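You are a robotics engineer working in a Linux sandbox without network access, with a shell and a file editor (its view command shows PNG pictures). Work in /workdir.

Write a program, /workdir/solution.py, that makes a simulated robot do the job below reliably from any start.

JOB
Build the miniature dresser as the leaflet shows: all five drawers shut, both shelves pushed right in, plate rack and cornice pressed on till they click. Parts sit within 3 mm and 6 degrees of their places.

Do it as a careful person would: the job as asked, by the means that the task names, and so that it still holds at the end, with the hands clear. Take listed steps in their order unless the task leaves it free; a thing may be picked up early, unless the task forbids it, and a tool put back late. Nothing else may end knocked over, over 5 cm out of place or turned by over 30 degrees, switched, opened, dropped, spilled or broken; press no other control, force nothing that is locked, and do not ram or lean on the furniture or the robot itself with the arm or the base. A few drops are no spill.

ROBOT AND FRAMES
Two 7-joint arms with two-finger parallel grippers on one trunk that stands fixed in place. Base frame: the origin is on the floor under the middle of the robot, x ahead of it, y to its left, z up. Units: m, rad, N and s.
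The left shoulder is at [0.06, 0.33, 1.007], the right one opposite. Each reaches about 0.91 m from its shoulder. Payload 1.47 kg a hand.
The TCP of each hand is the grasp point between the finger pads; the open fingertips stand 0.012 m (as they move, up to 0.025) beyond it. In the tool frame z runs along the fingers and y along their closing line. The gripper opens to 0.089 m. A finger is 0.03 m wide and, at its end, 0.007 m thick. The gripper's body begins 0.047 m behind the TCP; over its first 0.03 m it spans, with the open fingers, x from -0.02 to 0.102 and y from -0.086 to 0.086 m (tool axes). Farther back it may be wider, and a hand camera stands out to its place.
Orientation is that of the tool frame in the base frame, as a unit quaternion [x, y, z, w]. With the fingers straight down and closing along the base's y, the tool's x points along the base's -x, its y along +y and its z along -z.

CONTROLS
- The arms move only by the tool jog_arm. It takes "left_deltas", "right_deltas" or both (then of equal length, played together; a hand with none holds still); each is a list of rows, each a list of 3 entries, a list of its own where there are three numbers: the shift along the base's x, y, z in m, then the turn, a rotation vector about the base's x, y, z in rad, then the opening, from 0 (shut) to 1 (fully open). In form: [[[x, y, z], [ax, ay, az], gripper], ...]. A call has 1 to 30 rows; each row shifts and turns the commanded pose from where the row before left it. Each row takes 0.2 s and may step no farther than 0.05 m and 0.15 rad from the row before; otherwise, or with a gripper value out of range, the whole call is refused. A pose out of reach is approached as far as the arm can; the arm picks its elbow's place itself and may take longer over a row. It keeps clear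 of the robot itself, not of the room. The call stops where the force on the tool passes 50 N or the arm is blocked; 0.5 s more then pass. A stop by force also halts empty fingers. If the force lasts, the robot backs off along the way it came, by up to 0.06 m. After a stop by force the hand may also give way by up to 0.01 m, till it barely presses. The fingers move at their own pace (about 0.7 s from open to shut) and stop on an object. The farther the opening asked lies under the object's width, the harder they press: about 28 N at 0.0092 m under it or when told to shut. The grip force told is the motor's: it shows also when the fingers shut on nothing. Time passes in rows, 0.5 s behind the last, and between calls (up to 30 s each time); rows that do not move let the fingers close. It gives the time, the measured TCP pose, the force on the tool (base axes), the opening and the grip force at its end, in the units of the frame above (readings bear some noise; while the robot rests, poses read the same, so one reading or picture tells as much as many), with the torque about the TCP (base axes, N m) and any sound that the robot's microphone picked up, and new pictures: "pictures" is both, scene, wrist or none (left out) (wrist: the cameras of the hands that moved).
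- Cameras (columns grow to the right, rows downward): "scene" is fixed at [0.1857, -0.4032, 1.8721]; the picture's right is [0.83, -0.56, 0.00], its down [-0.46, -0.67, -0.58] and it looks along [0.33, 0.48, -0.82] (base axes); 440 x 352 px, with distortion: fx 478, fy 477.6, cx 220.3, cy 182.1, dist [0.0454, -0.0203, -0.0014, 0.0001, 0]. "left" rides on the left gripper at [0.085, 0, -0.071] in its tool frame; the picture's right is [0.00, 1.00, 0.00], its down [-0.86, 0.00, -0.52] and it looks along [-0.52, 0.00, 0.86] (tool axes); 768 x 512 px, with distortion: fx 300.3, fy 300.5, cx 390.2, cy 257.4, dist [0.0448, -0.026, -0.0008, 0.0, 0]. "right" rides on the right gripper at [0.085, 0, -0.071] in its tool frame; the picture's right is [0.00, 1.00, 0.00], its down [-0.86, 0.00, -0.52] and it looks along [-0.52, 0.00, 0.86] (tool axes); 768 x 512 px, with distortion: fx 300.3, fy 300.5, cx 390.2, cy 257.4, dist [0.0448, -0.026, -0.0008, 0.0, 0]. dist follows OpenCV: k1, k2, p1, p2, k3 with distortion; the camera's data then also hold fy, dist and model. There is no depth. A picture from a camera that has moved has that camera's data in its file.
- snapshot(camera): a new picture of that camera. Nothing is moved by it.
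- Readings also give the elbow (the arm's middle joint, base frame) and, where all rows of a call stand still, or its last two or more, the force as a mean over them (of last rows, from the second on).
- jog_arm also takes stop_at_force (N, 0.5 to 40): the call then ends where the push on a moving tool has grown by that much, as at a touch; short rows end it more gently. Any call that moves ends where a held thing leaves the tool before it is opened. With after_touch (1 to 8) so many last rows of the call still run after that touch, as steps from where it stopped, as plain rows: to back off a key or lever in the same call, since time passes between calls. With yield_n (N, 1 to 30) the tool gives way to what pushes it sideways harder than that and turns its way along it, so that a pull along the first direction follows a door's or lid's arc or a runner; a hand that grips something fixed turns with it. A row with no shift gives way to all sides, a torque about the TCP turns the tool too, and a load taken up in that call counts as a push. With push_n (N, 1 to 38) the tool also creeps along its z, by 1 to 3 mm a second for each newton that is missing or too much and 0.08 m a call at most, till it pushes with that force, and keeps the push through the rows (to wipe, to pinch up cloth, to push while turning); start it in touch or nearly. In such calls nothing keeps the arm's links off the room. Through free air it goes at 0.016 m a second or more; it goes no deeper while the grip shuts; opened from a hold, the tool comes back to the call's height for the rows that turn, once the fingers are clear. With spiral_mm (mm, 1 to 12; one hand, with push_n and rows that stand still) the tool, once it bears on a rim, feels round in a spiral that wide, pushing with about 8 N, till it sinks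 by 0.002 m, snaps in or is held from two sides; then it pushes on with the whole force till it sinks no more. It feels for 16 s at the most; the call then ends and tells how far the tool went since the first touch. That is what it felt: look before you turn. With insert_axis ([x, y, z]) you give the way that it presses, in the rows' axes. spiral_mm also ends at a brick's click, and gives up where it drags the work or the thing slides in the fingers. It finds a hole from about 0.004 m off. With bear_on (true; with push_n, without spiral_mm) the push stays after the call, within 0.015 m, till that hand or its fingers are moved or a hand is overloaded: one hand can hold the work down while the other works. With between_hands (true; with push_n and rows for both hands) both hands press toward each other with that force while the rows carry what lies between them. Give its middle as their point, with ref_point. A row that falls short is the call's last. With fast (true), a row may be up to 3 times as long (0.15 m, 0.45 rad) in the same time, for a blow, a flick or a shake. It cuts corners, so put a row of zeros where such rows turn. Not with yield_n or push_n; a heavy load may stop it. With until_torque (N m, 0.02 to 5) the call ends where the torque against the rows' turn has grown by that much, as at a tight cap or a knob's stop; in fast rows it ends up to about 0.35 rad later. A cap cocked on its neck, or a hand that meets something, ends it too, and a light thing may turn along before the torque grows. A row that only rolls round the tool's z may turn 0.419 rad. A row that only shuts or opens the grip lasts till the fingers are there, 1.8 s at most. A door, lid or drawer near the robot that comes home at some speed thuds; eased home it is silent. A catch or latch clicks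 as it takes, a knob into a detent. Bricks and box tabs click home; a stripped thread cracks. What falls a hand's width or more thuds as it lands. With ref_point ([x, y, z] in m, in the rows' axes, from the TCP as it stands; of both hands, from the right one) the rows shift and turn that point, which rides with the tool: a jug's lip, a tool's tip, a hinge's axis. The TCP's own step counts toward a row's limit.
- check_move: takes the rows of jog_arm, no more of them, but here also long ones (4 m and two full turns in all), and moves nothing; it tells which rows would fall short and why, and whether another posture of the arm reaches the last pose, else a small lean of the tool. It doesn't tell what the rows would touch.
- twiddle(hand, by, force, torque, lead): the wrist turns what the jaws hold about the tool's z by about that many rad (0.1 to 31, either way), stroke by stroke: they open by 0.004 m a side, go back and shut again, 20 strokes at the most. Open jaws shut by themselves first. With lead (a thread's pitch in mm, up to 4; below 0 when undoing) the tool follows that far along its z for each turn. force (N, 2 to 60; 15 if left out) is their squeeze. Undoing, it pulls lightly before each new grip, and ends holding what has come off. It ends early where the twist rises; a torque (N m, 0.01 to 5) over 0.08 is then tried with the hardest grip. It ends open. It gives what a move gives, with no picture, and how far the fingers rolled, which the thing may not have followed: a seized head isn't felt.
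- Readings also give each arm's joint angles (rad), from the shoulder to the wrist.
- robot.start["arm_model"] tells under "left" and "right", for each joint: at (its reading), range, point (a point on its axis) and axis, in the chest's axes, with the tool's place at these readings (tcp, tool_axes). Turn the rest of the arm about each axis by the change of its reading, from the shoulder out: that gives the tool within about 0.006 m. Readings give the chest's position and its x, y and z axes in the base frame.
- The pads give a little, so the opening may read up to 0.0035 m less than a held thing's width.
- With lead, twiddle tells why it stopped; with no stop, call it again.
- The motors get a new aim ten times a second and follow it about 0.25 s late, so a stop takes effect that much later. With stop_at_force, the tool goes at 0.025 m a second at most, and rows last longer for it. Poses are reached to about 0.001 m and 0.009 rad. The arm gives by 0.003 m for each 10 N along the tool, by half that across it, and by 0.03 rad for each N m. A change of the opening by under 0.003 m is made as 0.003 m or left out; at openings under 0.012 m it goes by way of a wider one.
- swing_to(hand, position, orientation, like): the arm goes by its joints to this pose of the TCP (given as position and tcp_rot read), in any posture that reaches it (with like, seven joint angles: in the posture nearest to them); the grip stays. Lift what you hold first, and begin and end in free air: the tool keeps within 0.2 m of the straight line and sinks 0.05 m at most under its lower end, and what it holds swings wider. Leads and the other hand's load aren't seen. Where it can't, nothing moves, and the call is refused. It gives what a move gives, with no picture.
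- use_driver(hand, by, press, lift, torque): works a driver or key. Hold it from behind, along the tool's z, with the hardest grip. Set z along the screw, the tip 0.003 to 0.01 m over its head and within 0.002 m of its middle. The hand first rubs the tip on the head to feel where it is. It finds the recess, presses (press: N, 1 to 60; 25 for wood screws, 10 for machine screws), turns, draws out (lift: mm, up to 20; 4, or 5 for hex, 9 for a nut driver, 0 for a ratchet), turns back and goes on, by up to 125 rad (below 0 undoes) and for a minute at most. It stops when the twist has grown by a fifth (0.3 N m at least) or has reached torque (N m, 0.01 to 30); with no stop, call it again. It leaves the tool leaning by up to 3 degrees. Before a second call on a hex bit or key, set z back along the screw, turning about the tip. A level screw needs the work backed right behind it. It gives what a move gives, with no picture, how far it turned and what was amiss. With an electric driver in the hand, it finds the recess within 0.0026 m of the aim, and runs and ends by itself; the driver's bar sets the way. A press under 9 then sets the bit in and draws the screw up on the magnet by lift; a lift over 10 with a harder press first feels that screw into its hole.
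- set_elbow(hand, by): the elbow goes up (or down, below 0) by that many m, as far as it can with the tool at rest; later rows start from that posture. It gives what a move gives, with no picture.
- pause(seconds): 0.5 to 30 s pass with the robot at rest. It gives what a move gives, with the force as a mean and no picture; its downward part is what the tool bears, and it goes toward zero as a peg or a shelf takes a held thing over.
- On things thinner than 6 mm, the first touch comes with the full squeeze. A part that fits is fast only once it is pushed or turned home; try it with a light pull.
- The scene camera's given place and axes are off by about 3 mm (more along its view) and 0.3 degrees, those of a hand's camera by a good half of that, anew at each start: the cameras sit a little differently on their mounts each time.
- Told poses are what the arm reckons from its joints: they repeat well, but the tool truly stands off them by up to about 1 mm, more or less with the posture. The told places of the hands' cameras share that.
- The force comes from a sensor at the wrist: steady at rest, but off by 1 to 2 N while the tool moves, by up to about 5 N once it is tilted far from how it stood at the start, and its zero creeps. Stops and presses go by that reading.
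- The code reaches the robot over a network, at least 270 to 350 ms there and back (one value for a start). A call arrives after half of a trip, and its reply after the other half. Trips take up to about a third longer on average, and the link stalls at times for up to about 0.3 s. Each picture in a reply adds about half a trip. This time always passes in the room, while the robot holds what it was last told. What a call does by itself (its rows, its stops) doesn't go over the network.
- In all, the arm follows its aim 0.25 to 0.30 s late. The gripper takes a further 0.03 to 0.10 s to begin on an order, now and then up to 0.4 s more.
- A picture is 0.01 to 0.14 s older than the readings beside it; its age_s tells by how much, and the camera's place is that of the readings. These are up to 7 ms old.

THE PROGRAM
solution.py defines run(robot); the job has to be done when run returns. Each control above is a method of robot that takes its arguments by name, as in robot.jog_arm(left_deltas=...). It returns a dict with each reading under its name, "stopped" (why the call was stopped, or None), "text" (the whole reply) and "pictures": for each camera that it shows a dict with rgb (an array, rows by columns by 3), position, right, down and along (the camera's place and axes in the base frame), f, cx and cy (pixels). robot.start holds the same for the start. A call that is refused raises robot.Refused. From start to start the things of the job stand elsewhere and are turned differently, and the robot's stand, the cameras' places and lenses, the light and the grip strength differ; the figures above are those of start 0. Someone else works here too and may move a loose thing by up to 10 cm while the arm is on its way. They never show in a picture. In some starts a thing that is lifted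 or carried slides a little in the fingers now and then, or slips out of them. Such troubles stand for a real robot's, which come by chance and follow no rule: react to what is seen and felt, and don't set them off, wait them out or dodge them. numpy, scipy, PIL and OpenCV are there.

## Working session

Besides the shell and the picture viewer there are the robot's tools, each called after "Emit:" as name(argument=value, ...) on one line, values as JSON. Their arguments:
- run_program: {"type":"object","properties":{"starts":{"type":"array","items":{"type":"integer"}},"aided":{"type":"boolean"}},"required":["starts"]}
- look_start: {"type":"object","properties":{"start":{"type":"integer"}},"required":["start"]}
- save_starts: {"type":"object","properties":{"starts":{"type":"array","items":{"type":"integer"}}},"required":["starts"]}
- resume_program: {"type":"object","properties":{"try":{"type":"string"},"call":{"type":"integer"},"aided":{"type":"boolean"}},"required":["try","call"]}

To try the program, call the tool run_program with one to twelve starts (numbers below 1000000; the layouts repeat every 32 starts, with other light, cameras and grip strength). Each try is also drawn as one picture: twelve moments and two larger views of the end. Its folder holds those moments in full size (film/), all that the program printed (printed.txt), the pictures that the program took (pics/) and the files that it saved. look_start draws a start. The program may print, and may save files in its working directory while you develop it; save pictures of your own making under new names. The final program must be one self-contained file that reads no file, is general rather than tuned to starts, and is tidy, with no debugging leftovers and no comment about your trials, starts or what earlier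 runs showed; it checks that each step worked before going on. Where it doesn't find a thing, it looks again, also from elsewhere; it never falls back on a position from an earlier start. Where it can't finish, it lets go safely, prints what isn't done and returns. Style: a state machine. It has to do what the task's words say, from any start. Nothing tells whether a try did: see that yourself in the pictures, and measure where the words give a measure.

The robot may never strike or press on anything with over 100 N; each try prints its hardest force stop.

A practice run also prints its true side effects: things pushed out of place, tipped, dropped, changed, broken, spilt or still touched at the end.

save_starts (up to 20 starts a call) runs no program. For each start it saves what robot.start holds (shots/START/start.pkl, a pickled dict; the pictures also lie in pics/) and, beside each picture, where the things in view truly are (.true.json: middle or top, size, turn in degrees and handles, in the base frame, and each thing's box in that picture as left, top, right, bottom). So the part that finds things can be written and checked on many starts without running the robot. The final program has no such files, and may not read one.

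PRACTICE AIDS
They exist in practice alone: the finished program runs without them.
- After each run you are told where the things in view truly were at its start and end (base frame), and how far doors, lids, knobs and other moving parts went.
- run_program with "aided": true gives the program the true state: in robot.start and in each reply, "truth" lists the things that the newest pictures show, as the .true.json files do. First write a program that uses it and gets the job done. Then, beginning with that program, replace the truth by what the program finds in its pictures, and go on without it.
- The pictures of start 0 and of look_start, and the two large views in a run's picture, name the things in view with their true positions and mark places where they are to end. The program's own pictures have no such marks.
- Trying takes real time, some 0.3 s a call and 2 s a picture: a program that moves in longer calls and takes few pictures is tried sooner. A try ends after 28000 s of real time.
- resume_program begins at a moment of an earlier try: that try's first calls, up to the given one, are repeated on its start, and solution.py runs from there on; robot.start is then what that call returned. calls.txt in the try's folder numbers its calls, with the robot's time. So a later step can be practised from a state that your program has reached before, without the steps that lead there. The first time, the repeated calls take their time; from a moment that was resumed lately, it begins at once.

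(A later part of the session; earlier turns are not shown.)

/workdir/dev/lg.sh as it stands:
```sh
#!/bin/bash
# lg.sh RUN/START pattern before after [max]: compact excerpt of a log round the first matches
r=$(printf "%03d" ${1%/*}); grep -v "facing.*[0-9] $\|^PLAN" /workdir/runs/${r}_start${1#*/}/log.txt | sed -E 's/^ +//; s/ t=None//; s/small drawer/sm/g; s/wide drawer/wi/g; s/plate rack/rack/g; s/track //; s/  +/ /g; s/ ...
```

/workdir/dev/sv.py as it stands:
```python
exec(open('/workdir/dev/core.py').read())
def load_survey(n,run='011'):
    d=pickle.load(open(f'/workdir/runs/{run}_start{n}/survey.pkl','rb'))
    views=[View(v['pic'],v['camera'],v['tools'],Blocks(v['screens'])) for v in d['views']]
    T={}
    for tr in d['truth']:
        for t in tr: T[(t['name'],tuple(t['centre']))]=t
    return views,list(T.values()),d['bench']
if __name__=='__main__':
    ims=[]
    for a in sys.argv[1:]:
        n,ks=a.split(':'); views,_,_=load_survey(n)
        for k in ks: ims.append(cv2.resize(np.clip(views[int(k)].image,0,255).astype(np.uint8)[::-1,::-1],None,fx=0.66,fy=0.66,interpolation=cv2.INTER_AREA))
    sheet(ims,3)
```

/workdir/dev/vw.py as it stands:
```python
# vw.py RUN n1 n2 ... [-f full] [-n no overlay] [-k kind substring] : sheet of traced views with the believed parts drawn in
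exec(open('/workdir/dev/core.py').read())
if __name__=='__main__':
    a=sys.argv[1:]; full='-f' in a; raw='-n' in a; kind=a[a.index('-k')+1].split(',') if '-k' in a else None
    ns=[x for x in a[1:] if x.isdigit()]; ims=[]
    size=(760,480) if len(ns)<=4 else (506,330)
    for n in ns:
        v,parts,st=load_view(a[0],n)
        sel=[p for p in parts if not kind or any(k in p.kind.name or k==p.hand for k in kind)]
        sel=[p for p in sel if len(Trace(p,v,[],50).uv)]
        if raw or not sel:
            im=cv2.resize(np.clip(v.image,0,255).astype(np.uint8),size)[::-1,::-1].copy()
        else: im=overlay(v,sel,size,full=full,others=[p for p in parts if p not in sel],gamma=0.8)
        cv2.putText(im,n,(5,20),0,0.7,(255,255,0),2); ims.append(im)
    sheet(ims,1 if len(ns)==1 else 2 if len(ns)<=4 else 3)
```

```bash
cd /workdir; grep -E "found|LOSE" runs/017_start2/log.txt | cut -c1-420 | head -5; dev/lg.sh 17/6 "SEAT right sm" 0 50 | grep -v "^facing\|^RECOVER"
```

```text
    found [('wide drawer', '(0.588 0.330 0.743 y-88 t0)', 360), ('small drawer', '(0.672 0.231 0.738 y153 t0)', 360), ('base', '(0.676 0.046 0.765 y6 t0)', 262), ('small drawer', '(0.679 0.340 0.738 y-92 t0)', 360), ('small drawer', '(0.729 0.154 0.738 y4 t0)', 260), ('wide drawer', '(0.600 0.147 0.743 y-109 t0)', 520), ('shelf', '(0.659 -0.165 0.748 y-90 t1)', 360), ('plate rack', '(0.740 -0.165 0.787 y-90 t0)', 360
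    found []
    found []
  TROUBLE the robot refused a move (it found no way there; nothing moved) call 95 v 31
  TROUBLE the robot refused a move (it found no way there; nothing moved) call 96 v 31
SEAT right sm call 439 t=966.1 cpu 262
tips left c1.2 [ 0. 0.71 -0.71] [ 41. -49.36 60.81]
v115 base [0.7 -0.1 -0.8|-0.1 0.2 0.5] r1.01
touch 14 False moved 30.4 short 0.4 [ 0.1 0.9 -0.2]
CHECK right sm call 447 t=984.9 cpu 265
v116 base [-0.5 1.7 0|0 0 1.0] r1.02
gauge v116 right sm -0.1
FETCH rack call 453 cpu 270
move rack r c4.6 pick 1,3,1.05,0,0.61 g[-31. 12. -6.] o29 -> l 1,28,4.71,0 g[ 0. 0. 93.] at [ 0.56 -0.21 0.86] slot left 0 o44
v117 rack [0.6 1.2 0.6|-0.1 0.2 0.2] r1.18
closed 13.2 (3.0..18.7) [0.5 0.45 5.01]
v118 rack right [-0.9 0.1 0.5|0.1 -0.5 -0.1] r1.17
DELIVER rack call 463 cpu 296
move rack r c1.1 pick - g[-30. 12. -6.] o13 -> l 1,28,4.71,0 g[ 0. 0. 93.] at [ 0.56 01 0.85] slot left 0 o44
v119 rack right [0.6 -0.3 0.8|0 -0.2 0.2] r1.20
v120 rack right [-1.4 1.6 -0.5|-0.2 0.1 0] r1.12
closed 27.5 (28.0..28.0) [ 0.28 1.66 -0.33]
v121 rack left [0.3 -0.7 0.7|-0.4 0.1 0] r1.08
DELIVER rack call 477 cpu 308
move rack l c0.3 pick - g[-0. 0. 92.] o38 slot left 0 o44
v122 rack left [-0.1 -0.2 0.1|-0.2 0 0] r1.03
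v122 base [-0.4 -0.3 -0.7|-0.2 -0.1 0.1] r1.17
measure v122 [0.3 -2.0 53.3|0 1.0 -0.3] left 54.4 aside 2.3 ang 1.1 dresser [0.7 -0.5 -1.7|-0.3 -0.9 0.2]
v123 rack left [0.1 -0.2 -0.3|-0.1 0 0] r1.06
v123 base [3.9 1.6 -3.2|2.0 -2.5 0.7] r1.09 TRUTH off 6mm yaw 1 tilt 4
v124 base [-4.5 -0.5 6.9|-1.2 3.3 -0.6] r1.06
measure v124 [-0.8 -0.5 14.0|-2.4 3.4 -1.1] left 18.0 aside 2.5 ang 4.3 dresser [4.1 1.8 -3.4|2.2 -2.8 0.8]
v125 rack left [-0.2 -0.3 -0.1|-0.2 0.2 0] r1.08
v125 base [2.9 3.0 -3.0|2.7 -1.9 0.6] r1.08 TRUTH off 10mm yaw 1 tilt 7
v126 base [-7.9 -3.2 10.8|-4.1 5.5 -1.5] r1.08
measure v126 [-1.1 1.8 17.8|-2.9 2.1 -0.4] left 20.5 aside 2.4 ang 3.6 dresser [2.9 3.1 -3.0|2.8 -1.8 0.6]
v127 rack left [-2.3 -0.7 0.5|-0.4 1.4 0] r1.05
v127 base [-2.9 1.6 5.4|0.1 0 0] r1.02 TRUTH off 7mm yaw 1 tilt 5
v128 base [-5.4 -5.1 7.5|-4.3 3.5 -1.5] r1.08
measure v128 [-1.1 0.6 14.8|0.2 3.1 -0.2] left 18.2 aside 1.6 ang 3.1 dresser [-1.6 1.1 4.2|-0.3 -1.1 0.2]
v129 rack left [0.1 -0.3 -0.3|0 0.2 0] r1.06
v129 base [4.1 -1.2 -4.7|-0.1 -2.2 0.5] r1.13 TRUTH off 14mm yaw 2 tilt 8
v130 base [-4.3 -9.3 15.9|-5.9 6.8 -3.1] r0.83 TRUTH off 9mm yaw -1 tilt 1
measure v130 [-1.8 2.1 22.1|0.2 2.8 0] left 25.2 aside 3.0 ang 2.8 dresser [4.1 -1.2 -4.7|-0.1 -2.2 0.5]
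v131 rack left [-6.9 -0.3 0.6|-0.1 4.2 0.2] r1.07
v131 base [-2.8 2.2 7.3|1.6 -1.8 -1.4] r1.05 TRUTH off 10mm yaw 0 tilt 7
v132 base [-8.3 -4.9 10.4|-5.8 5.7 -0.5] r1.07
measure v132 [-1.6 2.9 13.0|-1.0 5.7 1.6] left 19.3 aside 5.2 ang 6.0 dresser [-3.1 2.0 7.6|1.3 -1.4 -1.5]
TROUBLE the rack can't be lined up call 497 v 132
DELIVER rack call 497 cpu 332
move rack l c6.4 pick - g[-0. -0. 92.] o38 -> r 0,6,1.05,3.14 g[-61. -21. 12.] at [ 0.58 -0.1 0.87] table (0.563 0.314 0.744 y-45 t90) o22
v133 rack left [-1.7 0.2 0.3|0.2 1.2 0] r1.10
v134 rack left [0.3 -0.9 0.9|-0.1 -0.1 0] r1.15
closed 6.0 (6.0..6.0) [09 0.52 -0.38]
v135 rack right [0.1 0.7 -0.8|0.1 -0.1 0] r1.15
```

```bash
cd /workdir; cat dev/t_find.py; sed -n 1,40p dev/mock.py | cut -c1-260
```

```text
exec(open('/workdir/dev/vw.py').read().split("if __name__")[0])
exec(open('/workdir/dev/sv.py').read().split("if __name__")[0].split('\n',1)[1])
exec(open('/workdir/dev/mock.py').read().split("exec(open('/workdir/dev/core.py').read())")[1].split("if __name__")[0])
for a in sys.argv[1:]:
    n=a.split('/')[-1]; r=Fake(n); w=Observer(r); t=time.time()
    if '/' in a:
        st=None; views=[]
        for k in range(1,12):
            v,parts,st=load_view(a,k)
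            if parts and views and len(views)>=7: break
            views.append(v)
            if parts: break
        views=views[-7:]; truth=truth_of(int(n)%32); w.furnish(st['bench'],st['leaflet'])
    else:
        views,truth,bT=load_survey(n); w.find_table(r.start['pictures'])
        tints=[table_tint(v,bT) for v in views]
        for i,v in enumerate(views): v.table=np.median([x for x in (tints[:4] if i<4 else tints[4:]) if x is not None],0)
        refine([w.bench], views, [spread((5, 5, 0.5), (0, 0, 0.4))], wobble=1 * MM, reaches=(8, 5, 3, 2))
        search(w.leaflet, views, spread((45, 35, 0), (0, 0, 7)), (), 6000); refine([w.leaflet], views, [spread((5, 5, 0), (0, 0, 1))], wobble=1 * MM)
        w.furnish(w.bench.T,w.leaflet.T)
    w.find(views,*apply(w.bench.T,WORK_AREA)); o=[]
    for p in sorted(w.parts,key=lambda p:p.kind.name):
        tt=[x for x in truth if KN.get(x['name']) is p.kind]; c=apply(p.T,p.shape.centre); x=min(tt,key=lambda x:np.linalg.norm(c-x['centre']))
        d,ang=gap(p.T@pose(p.shape.centre),true_pose(x)@pose(p.shape.centre)); bad=d>0.004 or ang>5*DEG
        if bad or p.kind is CORNICE or p.facing<120: o.append('%s%s %.0f,%.0f r%.2f f%d'%('!'*int(bad),p.kind.name[:2],d*1000,ang/DEG,rating(p,w.nearest(p,views),w.others(p)),p.facing))
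    print(a,'%.0fs'%(time.time()-t),len(w.parts),' | '.join(o),flush=True)
exec(open('/workdir/dev/core.py').read())
import os
KN={'dresser base':BASE,'wide dresser drawer':WIDE,'small dresser drawer':SMALL,'plate rack':RACK,'dresser shelf':SHELF,'dresser cornice':CORNICE}
class Fake:
    def __init__(s,n): s.start=pickle.load(open(f'/workdir/shots/{int(n)%32}/start.pkl','rb'))
def truth_of(n):
    T={}
    for f in glob.glob(f'/workdir/shots/{n}/**/*.true.json',recursive=True):
        d=json.load(open(f)); d=d['things'] if isinstance(d,dict) else d
        for t in d: T[(t['name'],tuple(t['centre']))]=t
    return list(T.values())
def true_pose(t):
    k=KN[t['name']]; T=upright(*t['centre'],t['yaw']*DEG)
    if t['tilt']>45: T=T@turn(EX*(90 if t['tilt']>80 else -t['tilt'])*DEG)
    return T@pose(-k.shape.centre)
def world(n,cls=None):
    r=Fake(n); w=(cls or Chooser)(r); f=f'/workdir/dev/bench_{n}.pkl'
    if os.path.exists(f): b=pickle.load(open(f,'rb'))
    else: w.find_table(r.start['pictures']); b=w.bench.T; b=upright(round((b[0,3]-.48)/.05)*.05+.48,round((b[1,3]-.56)/.05)*.05+.56,.73,0); pickle.dump(b,open(f,'wb'))
    f=f'/workdir/dev/found_{n}.pkl'
    w.furnish(b,pickle.load(open(f,'rb'))['leaflet'] if os.path.exists(f) else b@LEAFLET_NEAR)
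    w.parts=[Part(KN[t['name']],true_pose(t)) for t in truth_of(n) if t['name'] in KN]
    for p in w.parts: w.settle(p) if p.kind is not RACK else 0
    return w
def tell(m):
    if not m: return 'NONE'
    p,d=m.pick,m.drop
    s='%s c%.1f pick%s g%s o%.0f'%(p.hand.name[0],m.cost,np.round(np.array(p.slant,float),2).tolist(),(p.grip.T[:3,3]*1000).round().tolist(),p.opening*1000)
    if m.meeting: s+=' -> %s %s g%s at %s c%.1f'%(d.hand.name[0],np.round(np.array(d.grip.slant,float),2).tolist(),(d.grip.T[:3,3]*1000).round().tolist(),m.meeting.giving.tools[0][:3,3].round(2),m.meeting.cost)
    return s+' left %.0f o%.0f'%(getattr(d.aim,'left',0)*1000,d.opening*1000)
if __name__=='__main__':
    only=[KN[k] for k in KN if len(sys.argv)>2 and sys.argv[2] in k]
    for n in eval(sys.argv[1]):
        w=world(n); site=w.site(); bl=w.blockers(ZONE.at(site))
        print(n,len(w.parts),'site',site[:2,3].round(3),round(heading(site[:,0])/DEG),[p.kind.name for p in bl],flush=True)
        for p in bl:
            t=time.time(); H=w.holds(p); m=next(filter(None,(w.direct(p,H,[a]) for a in w.spot_aims(p,site))),None)
            print('   aside',p.kind.name,tell(m),'%.0fs'%(time.time()-t))
            if m: p.T=m.drop.aim.poses[-1]
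        if not only or BASE in only:
```

```bash
cd /workdir; wc -l src/*.py; ls dev runs
```

```text
   114 src/10_math.py
   114 src/20_shape.py
    76 src/25_blocks.py
   224 src/30_fit.py
   160 src/35_find.py
   104 src/40_arm.py
    48 src/45_hand.py
   192 src/48_parts.py
   138 src/60_rig.py
   131 src/65_plan.py
   186 src/70_work.py
   252 src/75_see.py
   379 src/80_choose.py
   342 src/85_handle.py
   210 src/90_run.py
  2670 total
dev:
bench_0.pkl
bench_1.pkl
bench_10.pkl
bench_11.pkl
bench_12.pkl
bench_13.pkl
bench_14.pkl
bench_15.pkl
bench_16.pkl
bench_17.pkl
bench_18.pkl
bench_19.pkl
bench_2.pkl
bench_20.pkl
bench_21.pkl
bench_22.pkl
bench_23.pkl
bench_24.pkl
bench_25.pkl
bench_26.pkl
bench_27.pkl
bench_28.pkl
bench_29.pkl
bench_3.pkl
bench_30.pkl
bench_31.pkl
bench_4.pkl
bench_5.pkl
bench_6.pkl
bench_7.pkl
bench_8.pkl
bench_9.pkl
build.sh
core.py
e1.py
e2.py
e3.py
e4.py
found_1.pkl
found_11.pkl
found_13.pkl
found_23.pkl
found_28.pkl
found_3.pkl
found_30.pkl
found_31.pkl
found_4.pkl
found_5.pkl
go.sh
k0.py
lg.sh
lib0.py
m_base.py
m_drw.py
m_fin.py
m_fin2.py
m_rack.py
m_room.py
m_shelf.py
m_shelf2.py
meas.py
mock.py
ortho.py
r2.py
rect.py
show.py
sim.py
sub.py
sv.py
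t1.py
t_bench.py
t_col.py
t_find.py
t_g.py
t_hand.py
t_knob.py
t_l.py
t_leaf.py
t_m.py
t_rest.py
t_twin.py
tab.py
trace.py
v
vv.py
vw.py
x1.py
x2.py
x_lib.py
z.py

runs:
002_start1
004_start0
005_start19
006_start0
007_start0
008_start0
009_start0
010_start1
010_start4
011_start1
011_start11
011_start13
011_start23
011_start28
011_start3
011_start30
011_start31
011_start4
011_start5
012_start0
013_start0
014_start0
015_start0
016_start0
016_start1
016_start2
016_start3
016_start5
016_start6
017_start0
017_start1
017_start2
017_start3
017_start5
017_start6
017_start7
017_start8
```

```bash
cd /workdir; cat src/10_math.py src/20_shape.py src/25_blocks.py src/30_fit.py
```

```text
import collections
import contextlib
import copy
import enum
import functools
import itertools
from types import SimpleNamespace

import cv2
import numpy as np
from scipy.sparse.csgraph import dijkstra
from scipy.spatial import ConvexHull, cKDTree
from scipy.spatial.transform import Rotation

MM = 0.001
DEG = np.pi / 180
EX, EY, EZ = np.eye(3)


# ---------------------------------------------------------------- poses (4 x 4)

def unit(v):
    v = np.asarray(v, float)
    return v / np.linalg.norm(v)


def pose(p=(0, 0, 0), R=None):
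    T = np.eye(4)
    T[:3, 3] = p
    if R is not None:
        T[:3, :3] = R
    return T


def shift(x=0.0, y=0.0, z=0.0):
    return pose((x, y, z))


def turn(vector):
    return pose(R=cv2.Rodrigues(np.asarray(vector, float))[0])


def inv(T):
    return pose(-T[:3, :3].T @ T[:3, 3], T[:3, :3].T)


def apply(T, points):
    return np.asarray(points) @ T[:3, :3].T + T[:3, 3]


def rotvec(R):
    return Rotation.from_matrix(R[:3, :3]).as_rotvec()


def upright(x, y, z, yaw):
    return shift(x, y, z) @ turn(EZ * yaw)


def heading(v):
    return np.arctan2(v[1], v[0])


def level(angle):
    return np.array([np.cos(angle), np.sin(angle), 0.0])


def wrap(angle):
    return (angle + np.pi) % (2 * np.pi) - np.pi


def axes(z, y):
    """The rotation with this z axis whose y axis is nearest to the given one."""
    z = unit(z)
    y = unit(np.asarray(y, float) - z * np.dot(y, z))
    return np.column_stack([np.cross(y, z), y, z])


def moved(T, by):
    return pose(by) @ T


def turned_about(T, point, vector):
    return pose(point) @ turn(vector) @ pose(-np.asarray(point)) @ T


def gap(A, B):
    """The distance and the angle between two poses."""
    return np.linalg.norm(A[:3, 3] - B[:3, 3]), np.linalg.norm(rotvec(A[:3, :3] @ B[:3, :3].T))


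def near(A, B, mm, degrees):
    distance, angle = gap(A, B)
    return distance < mm * MM and angle < degrees * DEG


def blend(A, B, s):
    R = turn(rotvec(B[:3, :3] @ A[:3, :3].T) * s)[:3, :3] @ A[:3, :3]
    return pose(A[:3, 3] + s * (B[:3, 3] - A[:3, 3]), R)


def nudge(T, step):
    """T shifted and turned in its own axes by the six numbers of step."""
    return T @ pose(step[:3], turn(step[3:])[:3, :3])


def offset(A, B):
    """The step with which nudge takes A to B."""
    D = inv(A) @ B
    return np.concatenate([D[:3, 3], rotvec(D)])


def placed(poses, points):
    """The points at each of the poses."""
    return points @ poses[:, :3, :3].transpose(0, 2, 1) + poses[:, None, :3, 3]


# ---------------------------------------------------------------- shapes

def box(x0, x1, y0, y1, z0, z1):
    return np.array(list(itertools.product((x0, x1), (y0, y1), (z0, z1))), float)


def hull(*point_sets):
    return np.vstack(point_sets)


def mirrored(points):
    return points * (-1, 1, 1)


def facets(points):
    """The planes of a convex solid and its edges, as pairs of point numbers."""
    planes = []
    for plane in ConvexHull(points).equations:
        if not any(np.allclose(plane, other, atol=1e-7) for other in planes):
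            planes.append(plane)
    planes = np.array(planes)
    on = np.abs(points @ planes[:, :3].T + planes[:, 3]) < 1e-7
    corners = np.flatnonzero(on.sum(1) >= 3)
    return planes, [(a, b) for a, b in itertools.combinations(corners, 2)
                    if (on[a] & on[b]).sum() >= 2 and np.abs(points[a] - points[b]).max() > 1e-7]


class Shape:
    """A union of coloured convex solids (given in mm), with points along the edges that show."""

    def __init__(self, solids, spacing=2.0):
        self.solids = [points * MM for points, _ in solids]
        self.colours = [colour for _, colour in solids]
        found = [facets(points) for points in self.solids]
        self.planes = np.zeros((len(found), 10, 4))
        self.planes[..., 3] = -1
        rows = []
        for k, (planes, edges) in enumerate(found):
            self.planes[k, :len(planes)] = planes
            for a, b in edges:
                A, B = self.solids[k][a], self.solids[k][b]
                count = max(1, round(np.linalg.norm(B - A) / (spacing * MM)))
                for s in (np.arange(count) + 0.5) / count:
                    rows.append([*(A + s * (B - A)), *unit(B - A)])
        rows = np.array(rows)
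        keep = self.true_edges(rows[:, :3], rows[:, 3:])
        self.points, self.dirs = rows[keep, :3], rows[keep, 3:]
        self.measure()

    def measure(self):
        corners = np.vstack(self.solids)
        self.low, self.high = corners.min(0), corners.max(0)
        self.centre, self.half = (self.low + self.high) / 2, (self.high - self.low) / 2

    def joined(self, other, by):
        """This shape together with another one that is shifted by a vector."""
        both, planes = copy.copy(self), other.planes.copy()
        planes[..., 3] -= planes[..., :3] @ by
        both.solids, both.colours = self.solids + [solid + by for solid in other.solids], self.colours + other.colours
        both.points, both.dirs = np.vstack([self.points, other.points + by]), np.vstack([self.dirs, other.dirs])
        both.planes = np.vstack([self.planes, planes])
        both.measure()
        return both

    def corners(self, margin=0.0):
        return box(*np.column_stack([self.low - margin, self.high + margin]).ravel())

    def depth_inside(self, points):
        """How deep each point lies in each solid; below zero outside."""
        return -(points @ self.planes[..., :3].reshape(-1, 3).T + self.planes[..., 3].ravel()).reshape(
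            len(points), *self.planes.shape[:2]).max(2)

    def true_edges(self, points, dirs):
        """Keeps outer corners and changes of colour; drops seams and buried edges."""
        u = np.cross(dirs, unit((0.31, 0.57, 0.76)))
        u /= np.linalg.norm(u, axis=1, keepdims=True)
        v = np.cross(dirs, u)
        numbers = np.unique(self.colours, return_inverse=True)[1] + 1
        ring = np.zeros((len(points), 36), int)
        for i, a in enumerate(np.arange(36) * 10 * DEG):
            inside = self.depth_inside(points + 0.05 * MM * (np.cos(a) * u + np.sin(a) * v)) > -1e-9
            ring[:, i] = np.where(inside.any(1), numbers[inside.argmax(1)], 0)
        empty = ring == 0
        rim = np.where(~empty & (np.roll(empty, 1, 1) | np.roll(empty, -1, 1)), ring, 0)
        two_colours = rim.max(1) != np.where(rim > 0, rim, 99).min(1)
        keep = (empty.sum(1) > 19) | (two_colours & (empty.sum(1) > 4))
        for i, j in sorted(cKDTree(points).query_pairs(0.9 * MM)):
            same_line = np.linalg.norm(np.cross(points[i] - points[j], dirs[i])) < 1e-6
            if keep[i] and same_line and abs(dirs[i] @ dirs[j]) > 0.999:
                keep[j] = False
        return keep

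    def spans(self, origins, rays, shrink=0.0):
        """Where rays enter and leave each solid, in units of their length."""
        normals = self.planes[..., :3].reshape(-1, 3).T
        shape = (len(rays), *self.planes.shape[:2])
        speed = (rays @ normals).reshape(shape)
        height = (np.atleast_2d(origins) @ normals + self.planes[..., 3].ravel() + shrink).reshape(-1, *shape[1:])
        speed = np.where(np.abs(speed) < 1e-12, 1e-12, speed)
        t = -height / speed
        return np.where(speed < 0, t, -np.inf).max(2), np.where(speed > 0, t, np.inf).min(2)

    def hides(self, eye, points, shrink=0.04 * MM):
        """Which points this shape hides from the eye, all in the shape's own frame."""
        enter, leave = self.spans(eye, points - eye, shrink)
        return ((enter < leave) & (enter < 1) & (leave > 0)).any(1)

    def first_hit(self, eye, rays):
        """The number of the solid that each ray meets first (-1 for none), and how far along."""
        enter, leave = self.spans(eye, rays)
        enter = np.where((enter < leave) & (enter > 0), enter, np.inf)
        return np.where(np.isfinite(enter.min(1)), enter.argmin(1), -1), enter.min(1)


class Blocks:
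    """Boxes with rounded edges, for telling what would be touched and what is hidden."""

    def __init__(self, rows=()):
        """Each row holds a pose, the three half sizes and the rounding."""
        self.rows = list(rows)
        self.poses = np.reshape([row[0] for row in self.rows], (-1, 4, 4))
        self.halves = np.reshape([row[1] for row in self.rows], (-1, 3))
        self.rounds = np.array([row[2] for row in self.rows], float)

    @staticmethod
    def of(*limits):
        """From the limits x0, x1, y0, y1, z0, z1 of each box, in mm."""
        pairs = np.reshape(limits, (-1, 3, 2)) * MM
        return Blocks((pose(pair.mean(1)), np.ptp(pair, axis=1) / 2, 0.0) for pair in pairs)

    @staticmethod
    def rod(a, b, radius):
        frame = pose((a + b) / 2, axes(b - a, (0.31, 0.57, 0.76)))
        return Blocks([(frame, (0, 0, np.linalg.norm(b - a) / 2), radius)])

    def __add__(self, other):
        return Blocks(self.rows + other.rows)

    def at(self, T, grown=0.0):
        return Blocks((T @ frame, half, rounding + grown) for frame, half, rounding in self.rows)

    def local(self, points, which=slice(None)):
        poses = self.poses[which]
        turned = points.astype(np.float32) @ poses[:, :3, :3].transpose(1, 2, 0).reshape(3, -1).astype(np.float32)
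        origins = np.einsum("bi,bij->jb", poses[:, :3, 3], poses[:, :3, :3]).astype(np.float32)
        return turned.reshape(len(points), 3, len(poses)) - origins

    def distance(self, points, which=slice(None)):
        """From each point to each box; below zero inside."""
        out = np.abs(self.local(points, which)) - self.halves[which].T.astype(np.float32)
        deepest = np.minimum(np.maximum(np.maximum(out[:, 0], out[:, 1]), out[:, 2]), 0)
        out = np.maximum(out, 0) ** 2
        return np.sqrt(out[:, 0] + out[:, 1] + out[:, 2]) + deepest - self.rounds[which]

    def clearance(self, centres, radii, enough=0.05):
        """For each row of balls, the least gap to any box."""
        gaps = np.full(len(centres), enough)
        for start in range(0, len(centres) if self.rows else 0, 24):
            some = centres[start:start + 24]
            middle = some.mean(1)
            extent = (np.linalg.norm(some - middle[:, None], axis=2) + radii).max(1)
            near = (self.distance(middle) < extent[:, None] + enough).any(0)
            if near.any():
                found = self.distance(some.reshape(-1, 3), near).min(1).reshape(some.shape[:2]) - radii
                gaps[start:start + 24] = np.minimum(enough, found.min(1))
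        return gaps

    def hides(self, eye, points):
        if not self.rows:
            return np.zeros(len(points), bool)
        start = self.local(eye[None])
        ray = self.local(points) - start
        ray[np.abs(ray) < 1e-9] = 1e-9
        size = (self.halves.T + self.rounds).astype(np.float32)
        one, two = (-size - start) / ray, (size - start) / ray
        enter, leave = np.minimum(one, two).max(1), np.maximum(one, two).min(1)
        return ((enter < leave) & (enter < 1) & (enter > 0)).any(1)

    def balls(self, least=3 * MM, most=22 * MM):
        """Centres and radii of balls that fill the boxes."""
        centres, radii = [], []
        for frame, half, rounding in self.rows:
            radius = np.clip(min(half), least, most)
            lines = [np.linspace(-1, 1, int(np.ceil(1.3 * (h - radius) / radius)) + 1) * (h - radius) if h > radius
                     else [0.0] for h in half]
            centres.extend(apply(frame, list(itertools.product(*lines))))
            radii.extend([1.1 * radius + rounding] * (len(centres) - len(radii)))
        return np.array(centres), np.array(radii)


# ---------------------------------------------------------------- fitting shapes to pictures

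class View:
    """A picture with its camera, and with the hands as they stood when it was taken."""

    def __init__(self, picture, camera, tools=None, screens=Blocks()):
        self.image = cv2.GaussianBlur(np.asarray(picture["rgb"], np.float32), (0, 0), 0.6)
        self.focus = np.array([picture["f"], picture.get("fy", picture["f"])])
        self.centre = np.array([picture["cx"], picture["cy"]])
        self.dist = picture.get("dist", np.zeros(5))
        self.camera, self.tools, self.screens, self.table = camera, tools, screens, None
        steps = np.linalg.norm(self.image[::4, 1:] - self.image[::4, :-1], axis=2)
        self.grain = max(1.0, float(np.median(steps)))

    def pixels(self, q):
        """Where points in the camera's frame fall in the picture."""
        depth = np.maximum(q[..., 2], 1e-6)
        x, y = q[..., 0] / depth, q[..., 1] / depth
        k1, k2, p1, p2, k3 = self.dist
        r2 = x * x + y * y
        near = np.minimum(r2, 2.2)
        swell = 1 + near * (k1 + near * (k2 + near * k3))
        return np.stack([x * swell + 2 * p1 * x * y + p2 * (near + 2 * x * x),
                         y * swell + p1 * (near + 2 * y * y) + 2 * p2 * x * y], -1) * self.focus + self.centre

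    def inside(self, q, border=4):
        uv = self.pixels(q)
        size = np.array(self.image.shape[1::-1])
        return ((q[..., 2] > 0.02) & (np.hypot(q[..., 0], q[..., 1]) < 1.4 * q[..., 2])
                & (uv > border).all(-1) & (uv < size - 1 - border).all(-1))

    def shows(self, points, things=()):
        """Which points of the room are in the picture, and hidden by no hand and no given thing."""
        seen = self.inside(apply(inv(self.camera), points))
        for thing in things:
            if seen.any():
                back = inv(thing.pose_in(self))
                seen[seen] = ~thing.shape.hides(apply(back, self.camera[:3, 3]), apply(back, points[seen]))
        seen[seen] = ~self.screens.hides(self.camera[:3, 3], points[seen])
        return seen

    def sample(self, uv):
        uv = np.atleast_3d(uv).astype(np.float32) if uv.ndim == 3 else uv[None].astype(np.float32)
        return cv2.remap(self.image, uv[..., 0], uv[..., 1], cv2.INTER_CUBIC, borderMode=cv2.BORDER_REPLICATE)

    def colours(self, points):
        if not len(points):
            return np.zeros((0, 3))
        return np.maximum(self.sample(self.pixels(apply(inv(self.camera), points)))[0], 1)


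class Thing:
    """A shape and its pose: in the room, or in the tool's frame while a hand holds it."""

    def __init__(self, shape, T):
        self.shape, self.T, self.hand = shape, T, None

    def pose_in(self, view):
        return view.tools[self.hand] @ self.T if self.hand else self.T

    def at(self, T):
        other = copy.copy(self)
        other.T = T
        return other


class Trace:
    """The edge points of one thing that one view should show."""

    def __init__(self, thing, view, others=(), limit=700):
        self.thing, self.view = thing, view
        shape = thing.shape
        seen = view.shows(apply(thing.pose_in(view), shape.points), [thing, *others])
        self.points, self.dirs = shape.points[seen], shape.dirs[seen]
        self.place(view.camera)
        self.weight = np.clip(self.stretch / 500, 0, 1)
        a, b = cKDTree(self.uv).query_pairs(4.0, output_type="ndarray").T
        apart = np.abs(((self.uv[a] - self.uv[b]) * self.normal[a]).sum(1))
        crowded = (apart > 0.4) & (apart < 2.6) & (np.abs((self.normal[a] * self.normal[b]).sum(1)) > 0.95)
        self.weight[np.union1d(a[crowded], b[crowded])] *= 0.25
        some = slice(None, None, max(1, int(np.ceil(len(self.points) / limit))))
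        self.points, self.dirs, self.weight = self.points[some], self.dirs[some], self.weight[some]
        self.place(view.camera)

    def place(self, camera):
        """Projects the points; also how each moves across its edge as the thing or the camera moves."""
        M = inv(camera) @ self.thing.pose_in(self.view)
        q = apply(M, self.points)
        self.uv = self.view.pixels(q)
        slopes = np.stack([self.view.pixels(q + 1e-5 * e) - self.uv for e in np.eye(3)], 2) / 1e-5
        along = np.einsum("nij,nj->ni", slopes, self.dirs @ M[:3, :3].T)
        self.stretch = np.linalg.norm(along, axis=1) + 1e-9
        self.tangent = along / self.stretch[:, None]
        self.normal = self.tangent[:, ::-1] * (-1, 1)
        across = np.einsum("ni,nij->nj", self.normal, slopes)
        own = across @ M[:3, :3]
        self.by_thing = np.hstack([own, np.cross(self.points, own)])
        self.by_camera = -np.hstack([across, np.cross(q, across)])

    def edges(self, reach):
        """Looks across each edge, every half pixel: the offsets, and each step's place and strength."""
        offsets = np.arange(-reach - 1, reach + 1.1, 0.5)
        line = self.uv[:, None] + self.normal[:, None] * offsets[:, None]
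        profile = sum(self.view.sample(line + self.tangent[:, None] * s) for s in (-2, -0.7, 0.7, 2)) / 4
        slope = np.linalg.norm(profile[:, 2:] - profile[:, :-2], axis=2)
        before, here, after = slope[:, :-2], slope[:, 1:-1], slope[:, 2:]
        strength = np.where((here > before) & (here >= after), here ** 2 / (here ** 2 + (1.8 * self.view.grain) ** 2), 0)
        strength *= here > 0.35 * cv2.dilate(slope, np.ones((1, 11)))[:, 1:-1]
        fine = 0.25 * (before - after) / np.minimum(before - 2 * here + after, -1e-6)
        return offsets[2:-2], offsets[2:-2] + np.clip(fine, -0.25, 0.25), strength

    def match(self, reach):
        """For each point the offset of the likeliest edge, and its strength."""
        _, places, strength = self.edges(reach)
        best = (strength * np.exp(-0.5 * (places / (0.6 * reach)) ** 2)).argmax(1)
        rows = np.arange(len(best))
        return places[rows, best], strength[rows, best]


def traces_of(thing, views, others=(), limit=700):
    traces = [Trace(thing, view, [o for o in others if o is not thing], limit) for view in views]
    return [trace for trace in traces if len(trace.points) >= 6]


def support(thing, views, others=(), slack=0.9):
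    """The share of a thing's edges that the pictures show where they should be."""
    total = found = 0.0
    for trace in traces_of(thing, views, others, 400):
        places, strength = trace.match(2)
        found += (trace.weight * strength * np.exp(-0.5 * (places / slack) ** 2)).sum()
        total += trace.weight.sum()
    return found / (total + 4)


def search(thing, views, spread, others=(), count=1200):
    """Moves a thing, within the six spreads (own axes), to where most of its edges show."""
    traces = traces_of(thing, views, others, max(120, 500 // len(views)))
    if not traces:
        return
    rates = np.vstack([trace.by_thing for trace in traces]) * spread
    weight = np.concatenate([trace.weight for trace in traces])
    scale = max(1.0, np.sqrt((rates ** 2).sum(1).mean()))
    reach = int(min(45, np.percentile(np.abs(rates).sum(1), 90) + 3))
    peaks = np.vstack([trace.edges(reach)[2] for trace in traces]).astype(np.float32)
    random = np.random.default_rng(0)
    steps = random.uniform(-1, 1, (count, 6))
    steps[0] = 0
    for blur in (0.16 * scale, 0.09 * scale, 0.04 * scale, 0.0):
        blur = max(blur, 0.8)
        table = peaks.copy()
        for k in range(1, min(int(5 * blur) + 1, peaks.shape[1])):
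            fade = np.float32(np.exp(-0.5 * (k / 2 / blur) ** 2))
            table[:, k:] = np.maximum(table[:, k:], fade * peaks[:, :-k])
            table[:, :-k] = np.maximum(table[:, :-k], fade * peaks[:, k:])
        table = (table - table.mean(1, keepdims=True)) * weight[:, None]
        cells = np.clip(np.rint(2 * (steps @ rates.T + reach)).astype(int), 0, table.shape[1] - 1)
        scores = table[np.arange(len(table)), cells].sum(1)
        best = steps[np.argsort(-scores)[:count // 30]]
        steps = np.clip(np.vstack([best, np.repeat(best, 20, 0) + random.normal(0, blur / scale, (20 * len(best), 6))]), -1.2, 1.2)
    thing.T = nudge(thing.T, best[0] * spread)


def slide(thing, views, others=(), reach=0.03):
    """Moves a long thing along its length, which only its ends can tell, to where most of its edges show."""
    traces, start, scores = traces_of(thing, views, others, 300), thing.T, []
    shifts = np.arange(-reach, reach + 0.1 * MM, 1 * MM)
    for by in shifts:
        thing.T, score = start @ shift(x=by), -20 * abs(by)
        for trace in traces:
            trace.place(trace.view.camera)
            places, strength = trace.match(3)
            score += (trace.weight * strength * np.exp(-0.5 * (places / 2) ** 2)).sum()
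        scores.append(score)
    thing.T = start @ shift(x=shifts[np.argmax(scores)])


def refine(things, views, spreads, others=(), priors=None, wobble=None, reaches=(3, 2, 1.5, 1.5)):
    """Fits the things together. Each is drawn toward its prior pose as its six spreads allow.

    With wobble, each camera may be off by that much (m). Returns each thing's remaining doubt.
    """
    priors = priors or [thing.T.copy() for thing in things]
    everything = [*things, *(other for other in others if other not in things)]
    n = len(things)
    stiffness = 1 / np.concatenate([*spreads, *[np.repeat([wobble or 1e-7, 2.5 * (wobble or 1e-7)], 3)] * len(views)]) ** 2
    slips = np.zeros((len(views), 6))
    for i, reach in enumerate(reaches):
        if i in (0, 2):
            traces = [(k, trace) for k, thing in enumerate(things) for trace in traces_of(thing, views, everything)]
        H = np.diag(stiffness)
        g = stiffness * np.concatenate([*(offset(thing.T, prior) for thing, prior in zip(things, priors)), -slips.ravel()])
        rows = []
        for k, trace in traces:
            v = views.index(trace.view)
            trace.place(nudge(trace.view.camera, slips[v]))
            places, strength = trace.match(reach)
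            weight = trace.weight * strength
            J = np.zeros((len(places), len(g)))
            J[:, 6 * k:6 * k + 6], J[:, 6 * (n + v):6 * (n + v) + 6] = trace.by_thing, trace.by_camera
            rows.append((J, places, weight * min(1, 60 / (weight.sum() + 1e-9)) / 0.35 ** 2))
        step, normal = np.zeros(len(g)), H
        if rows:
            J, places, weight = (np.concatenate(part) for part in zip(*rows))
            for _ in range(4):
                robust = weight / (1 + ((places - J @ step) / (reach / 3)) ** 2)
                normal = H + J.T @ (J * robust[:, None])
                step = np.linalg.solve(normal, g + J.T @ (robust * places))
        for k, thing in enumerate(things):
            thing.T = nudge(thing.T, step[6 * k:6 * k + 6])
        slips += step[6 * n:].reshape(-1, 6)
    return np.sqrt(np.diag(np.linalg.inv(normal)))[:6 * n].reshape(n, 6)


def spread(mm, degrees):
    """Six spreads from shifts in mm and turns in degrees, each one number or three."""
    return np.concatenate([np.ones(3) * mm * MM, np.ones(3) * degrees * DEG]) + 1e-7


def lying(thing, mm, degrees):
    """A thing's six spreads, from shifts and turns that are given in the room's axes."""
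    shares = np.abs(thing.T[:3, :3].T)
    return spread(shares @ np.broadcast_to(mm, 3), shares @ np.broadcast_to(degrees, 3))
```

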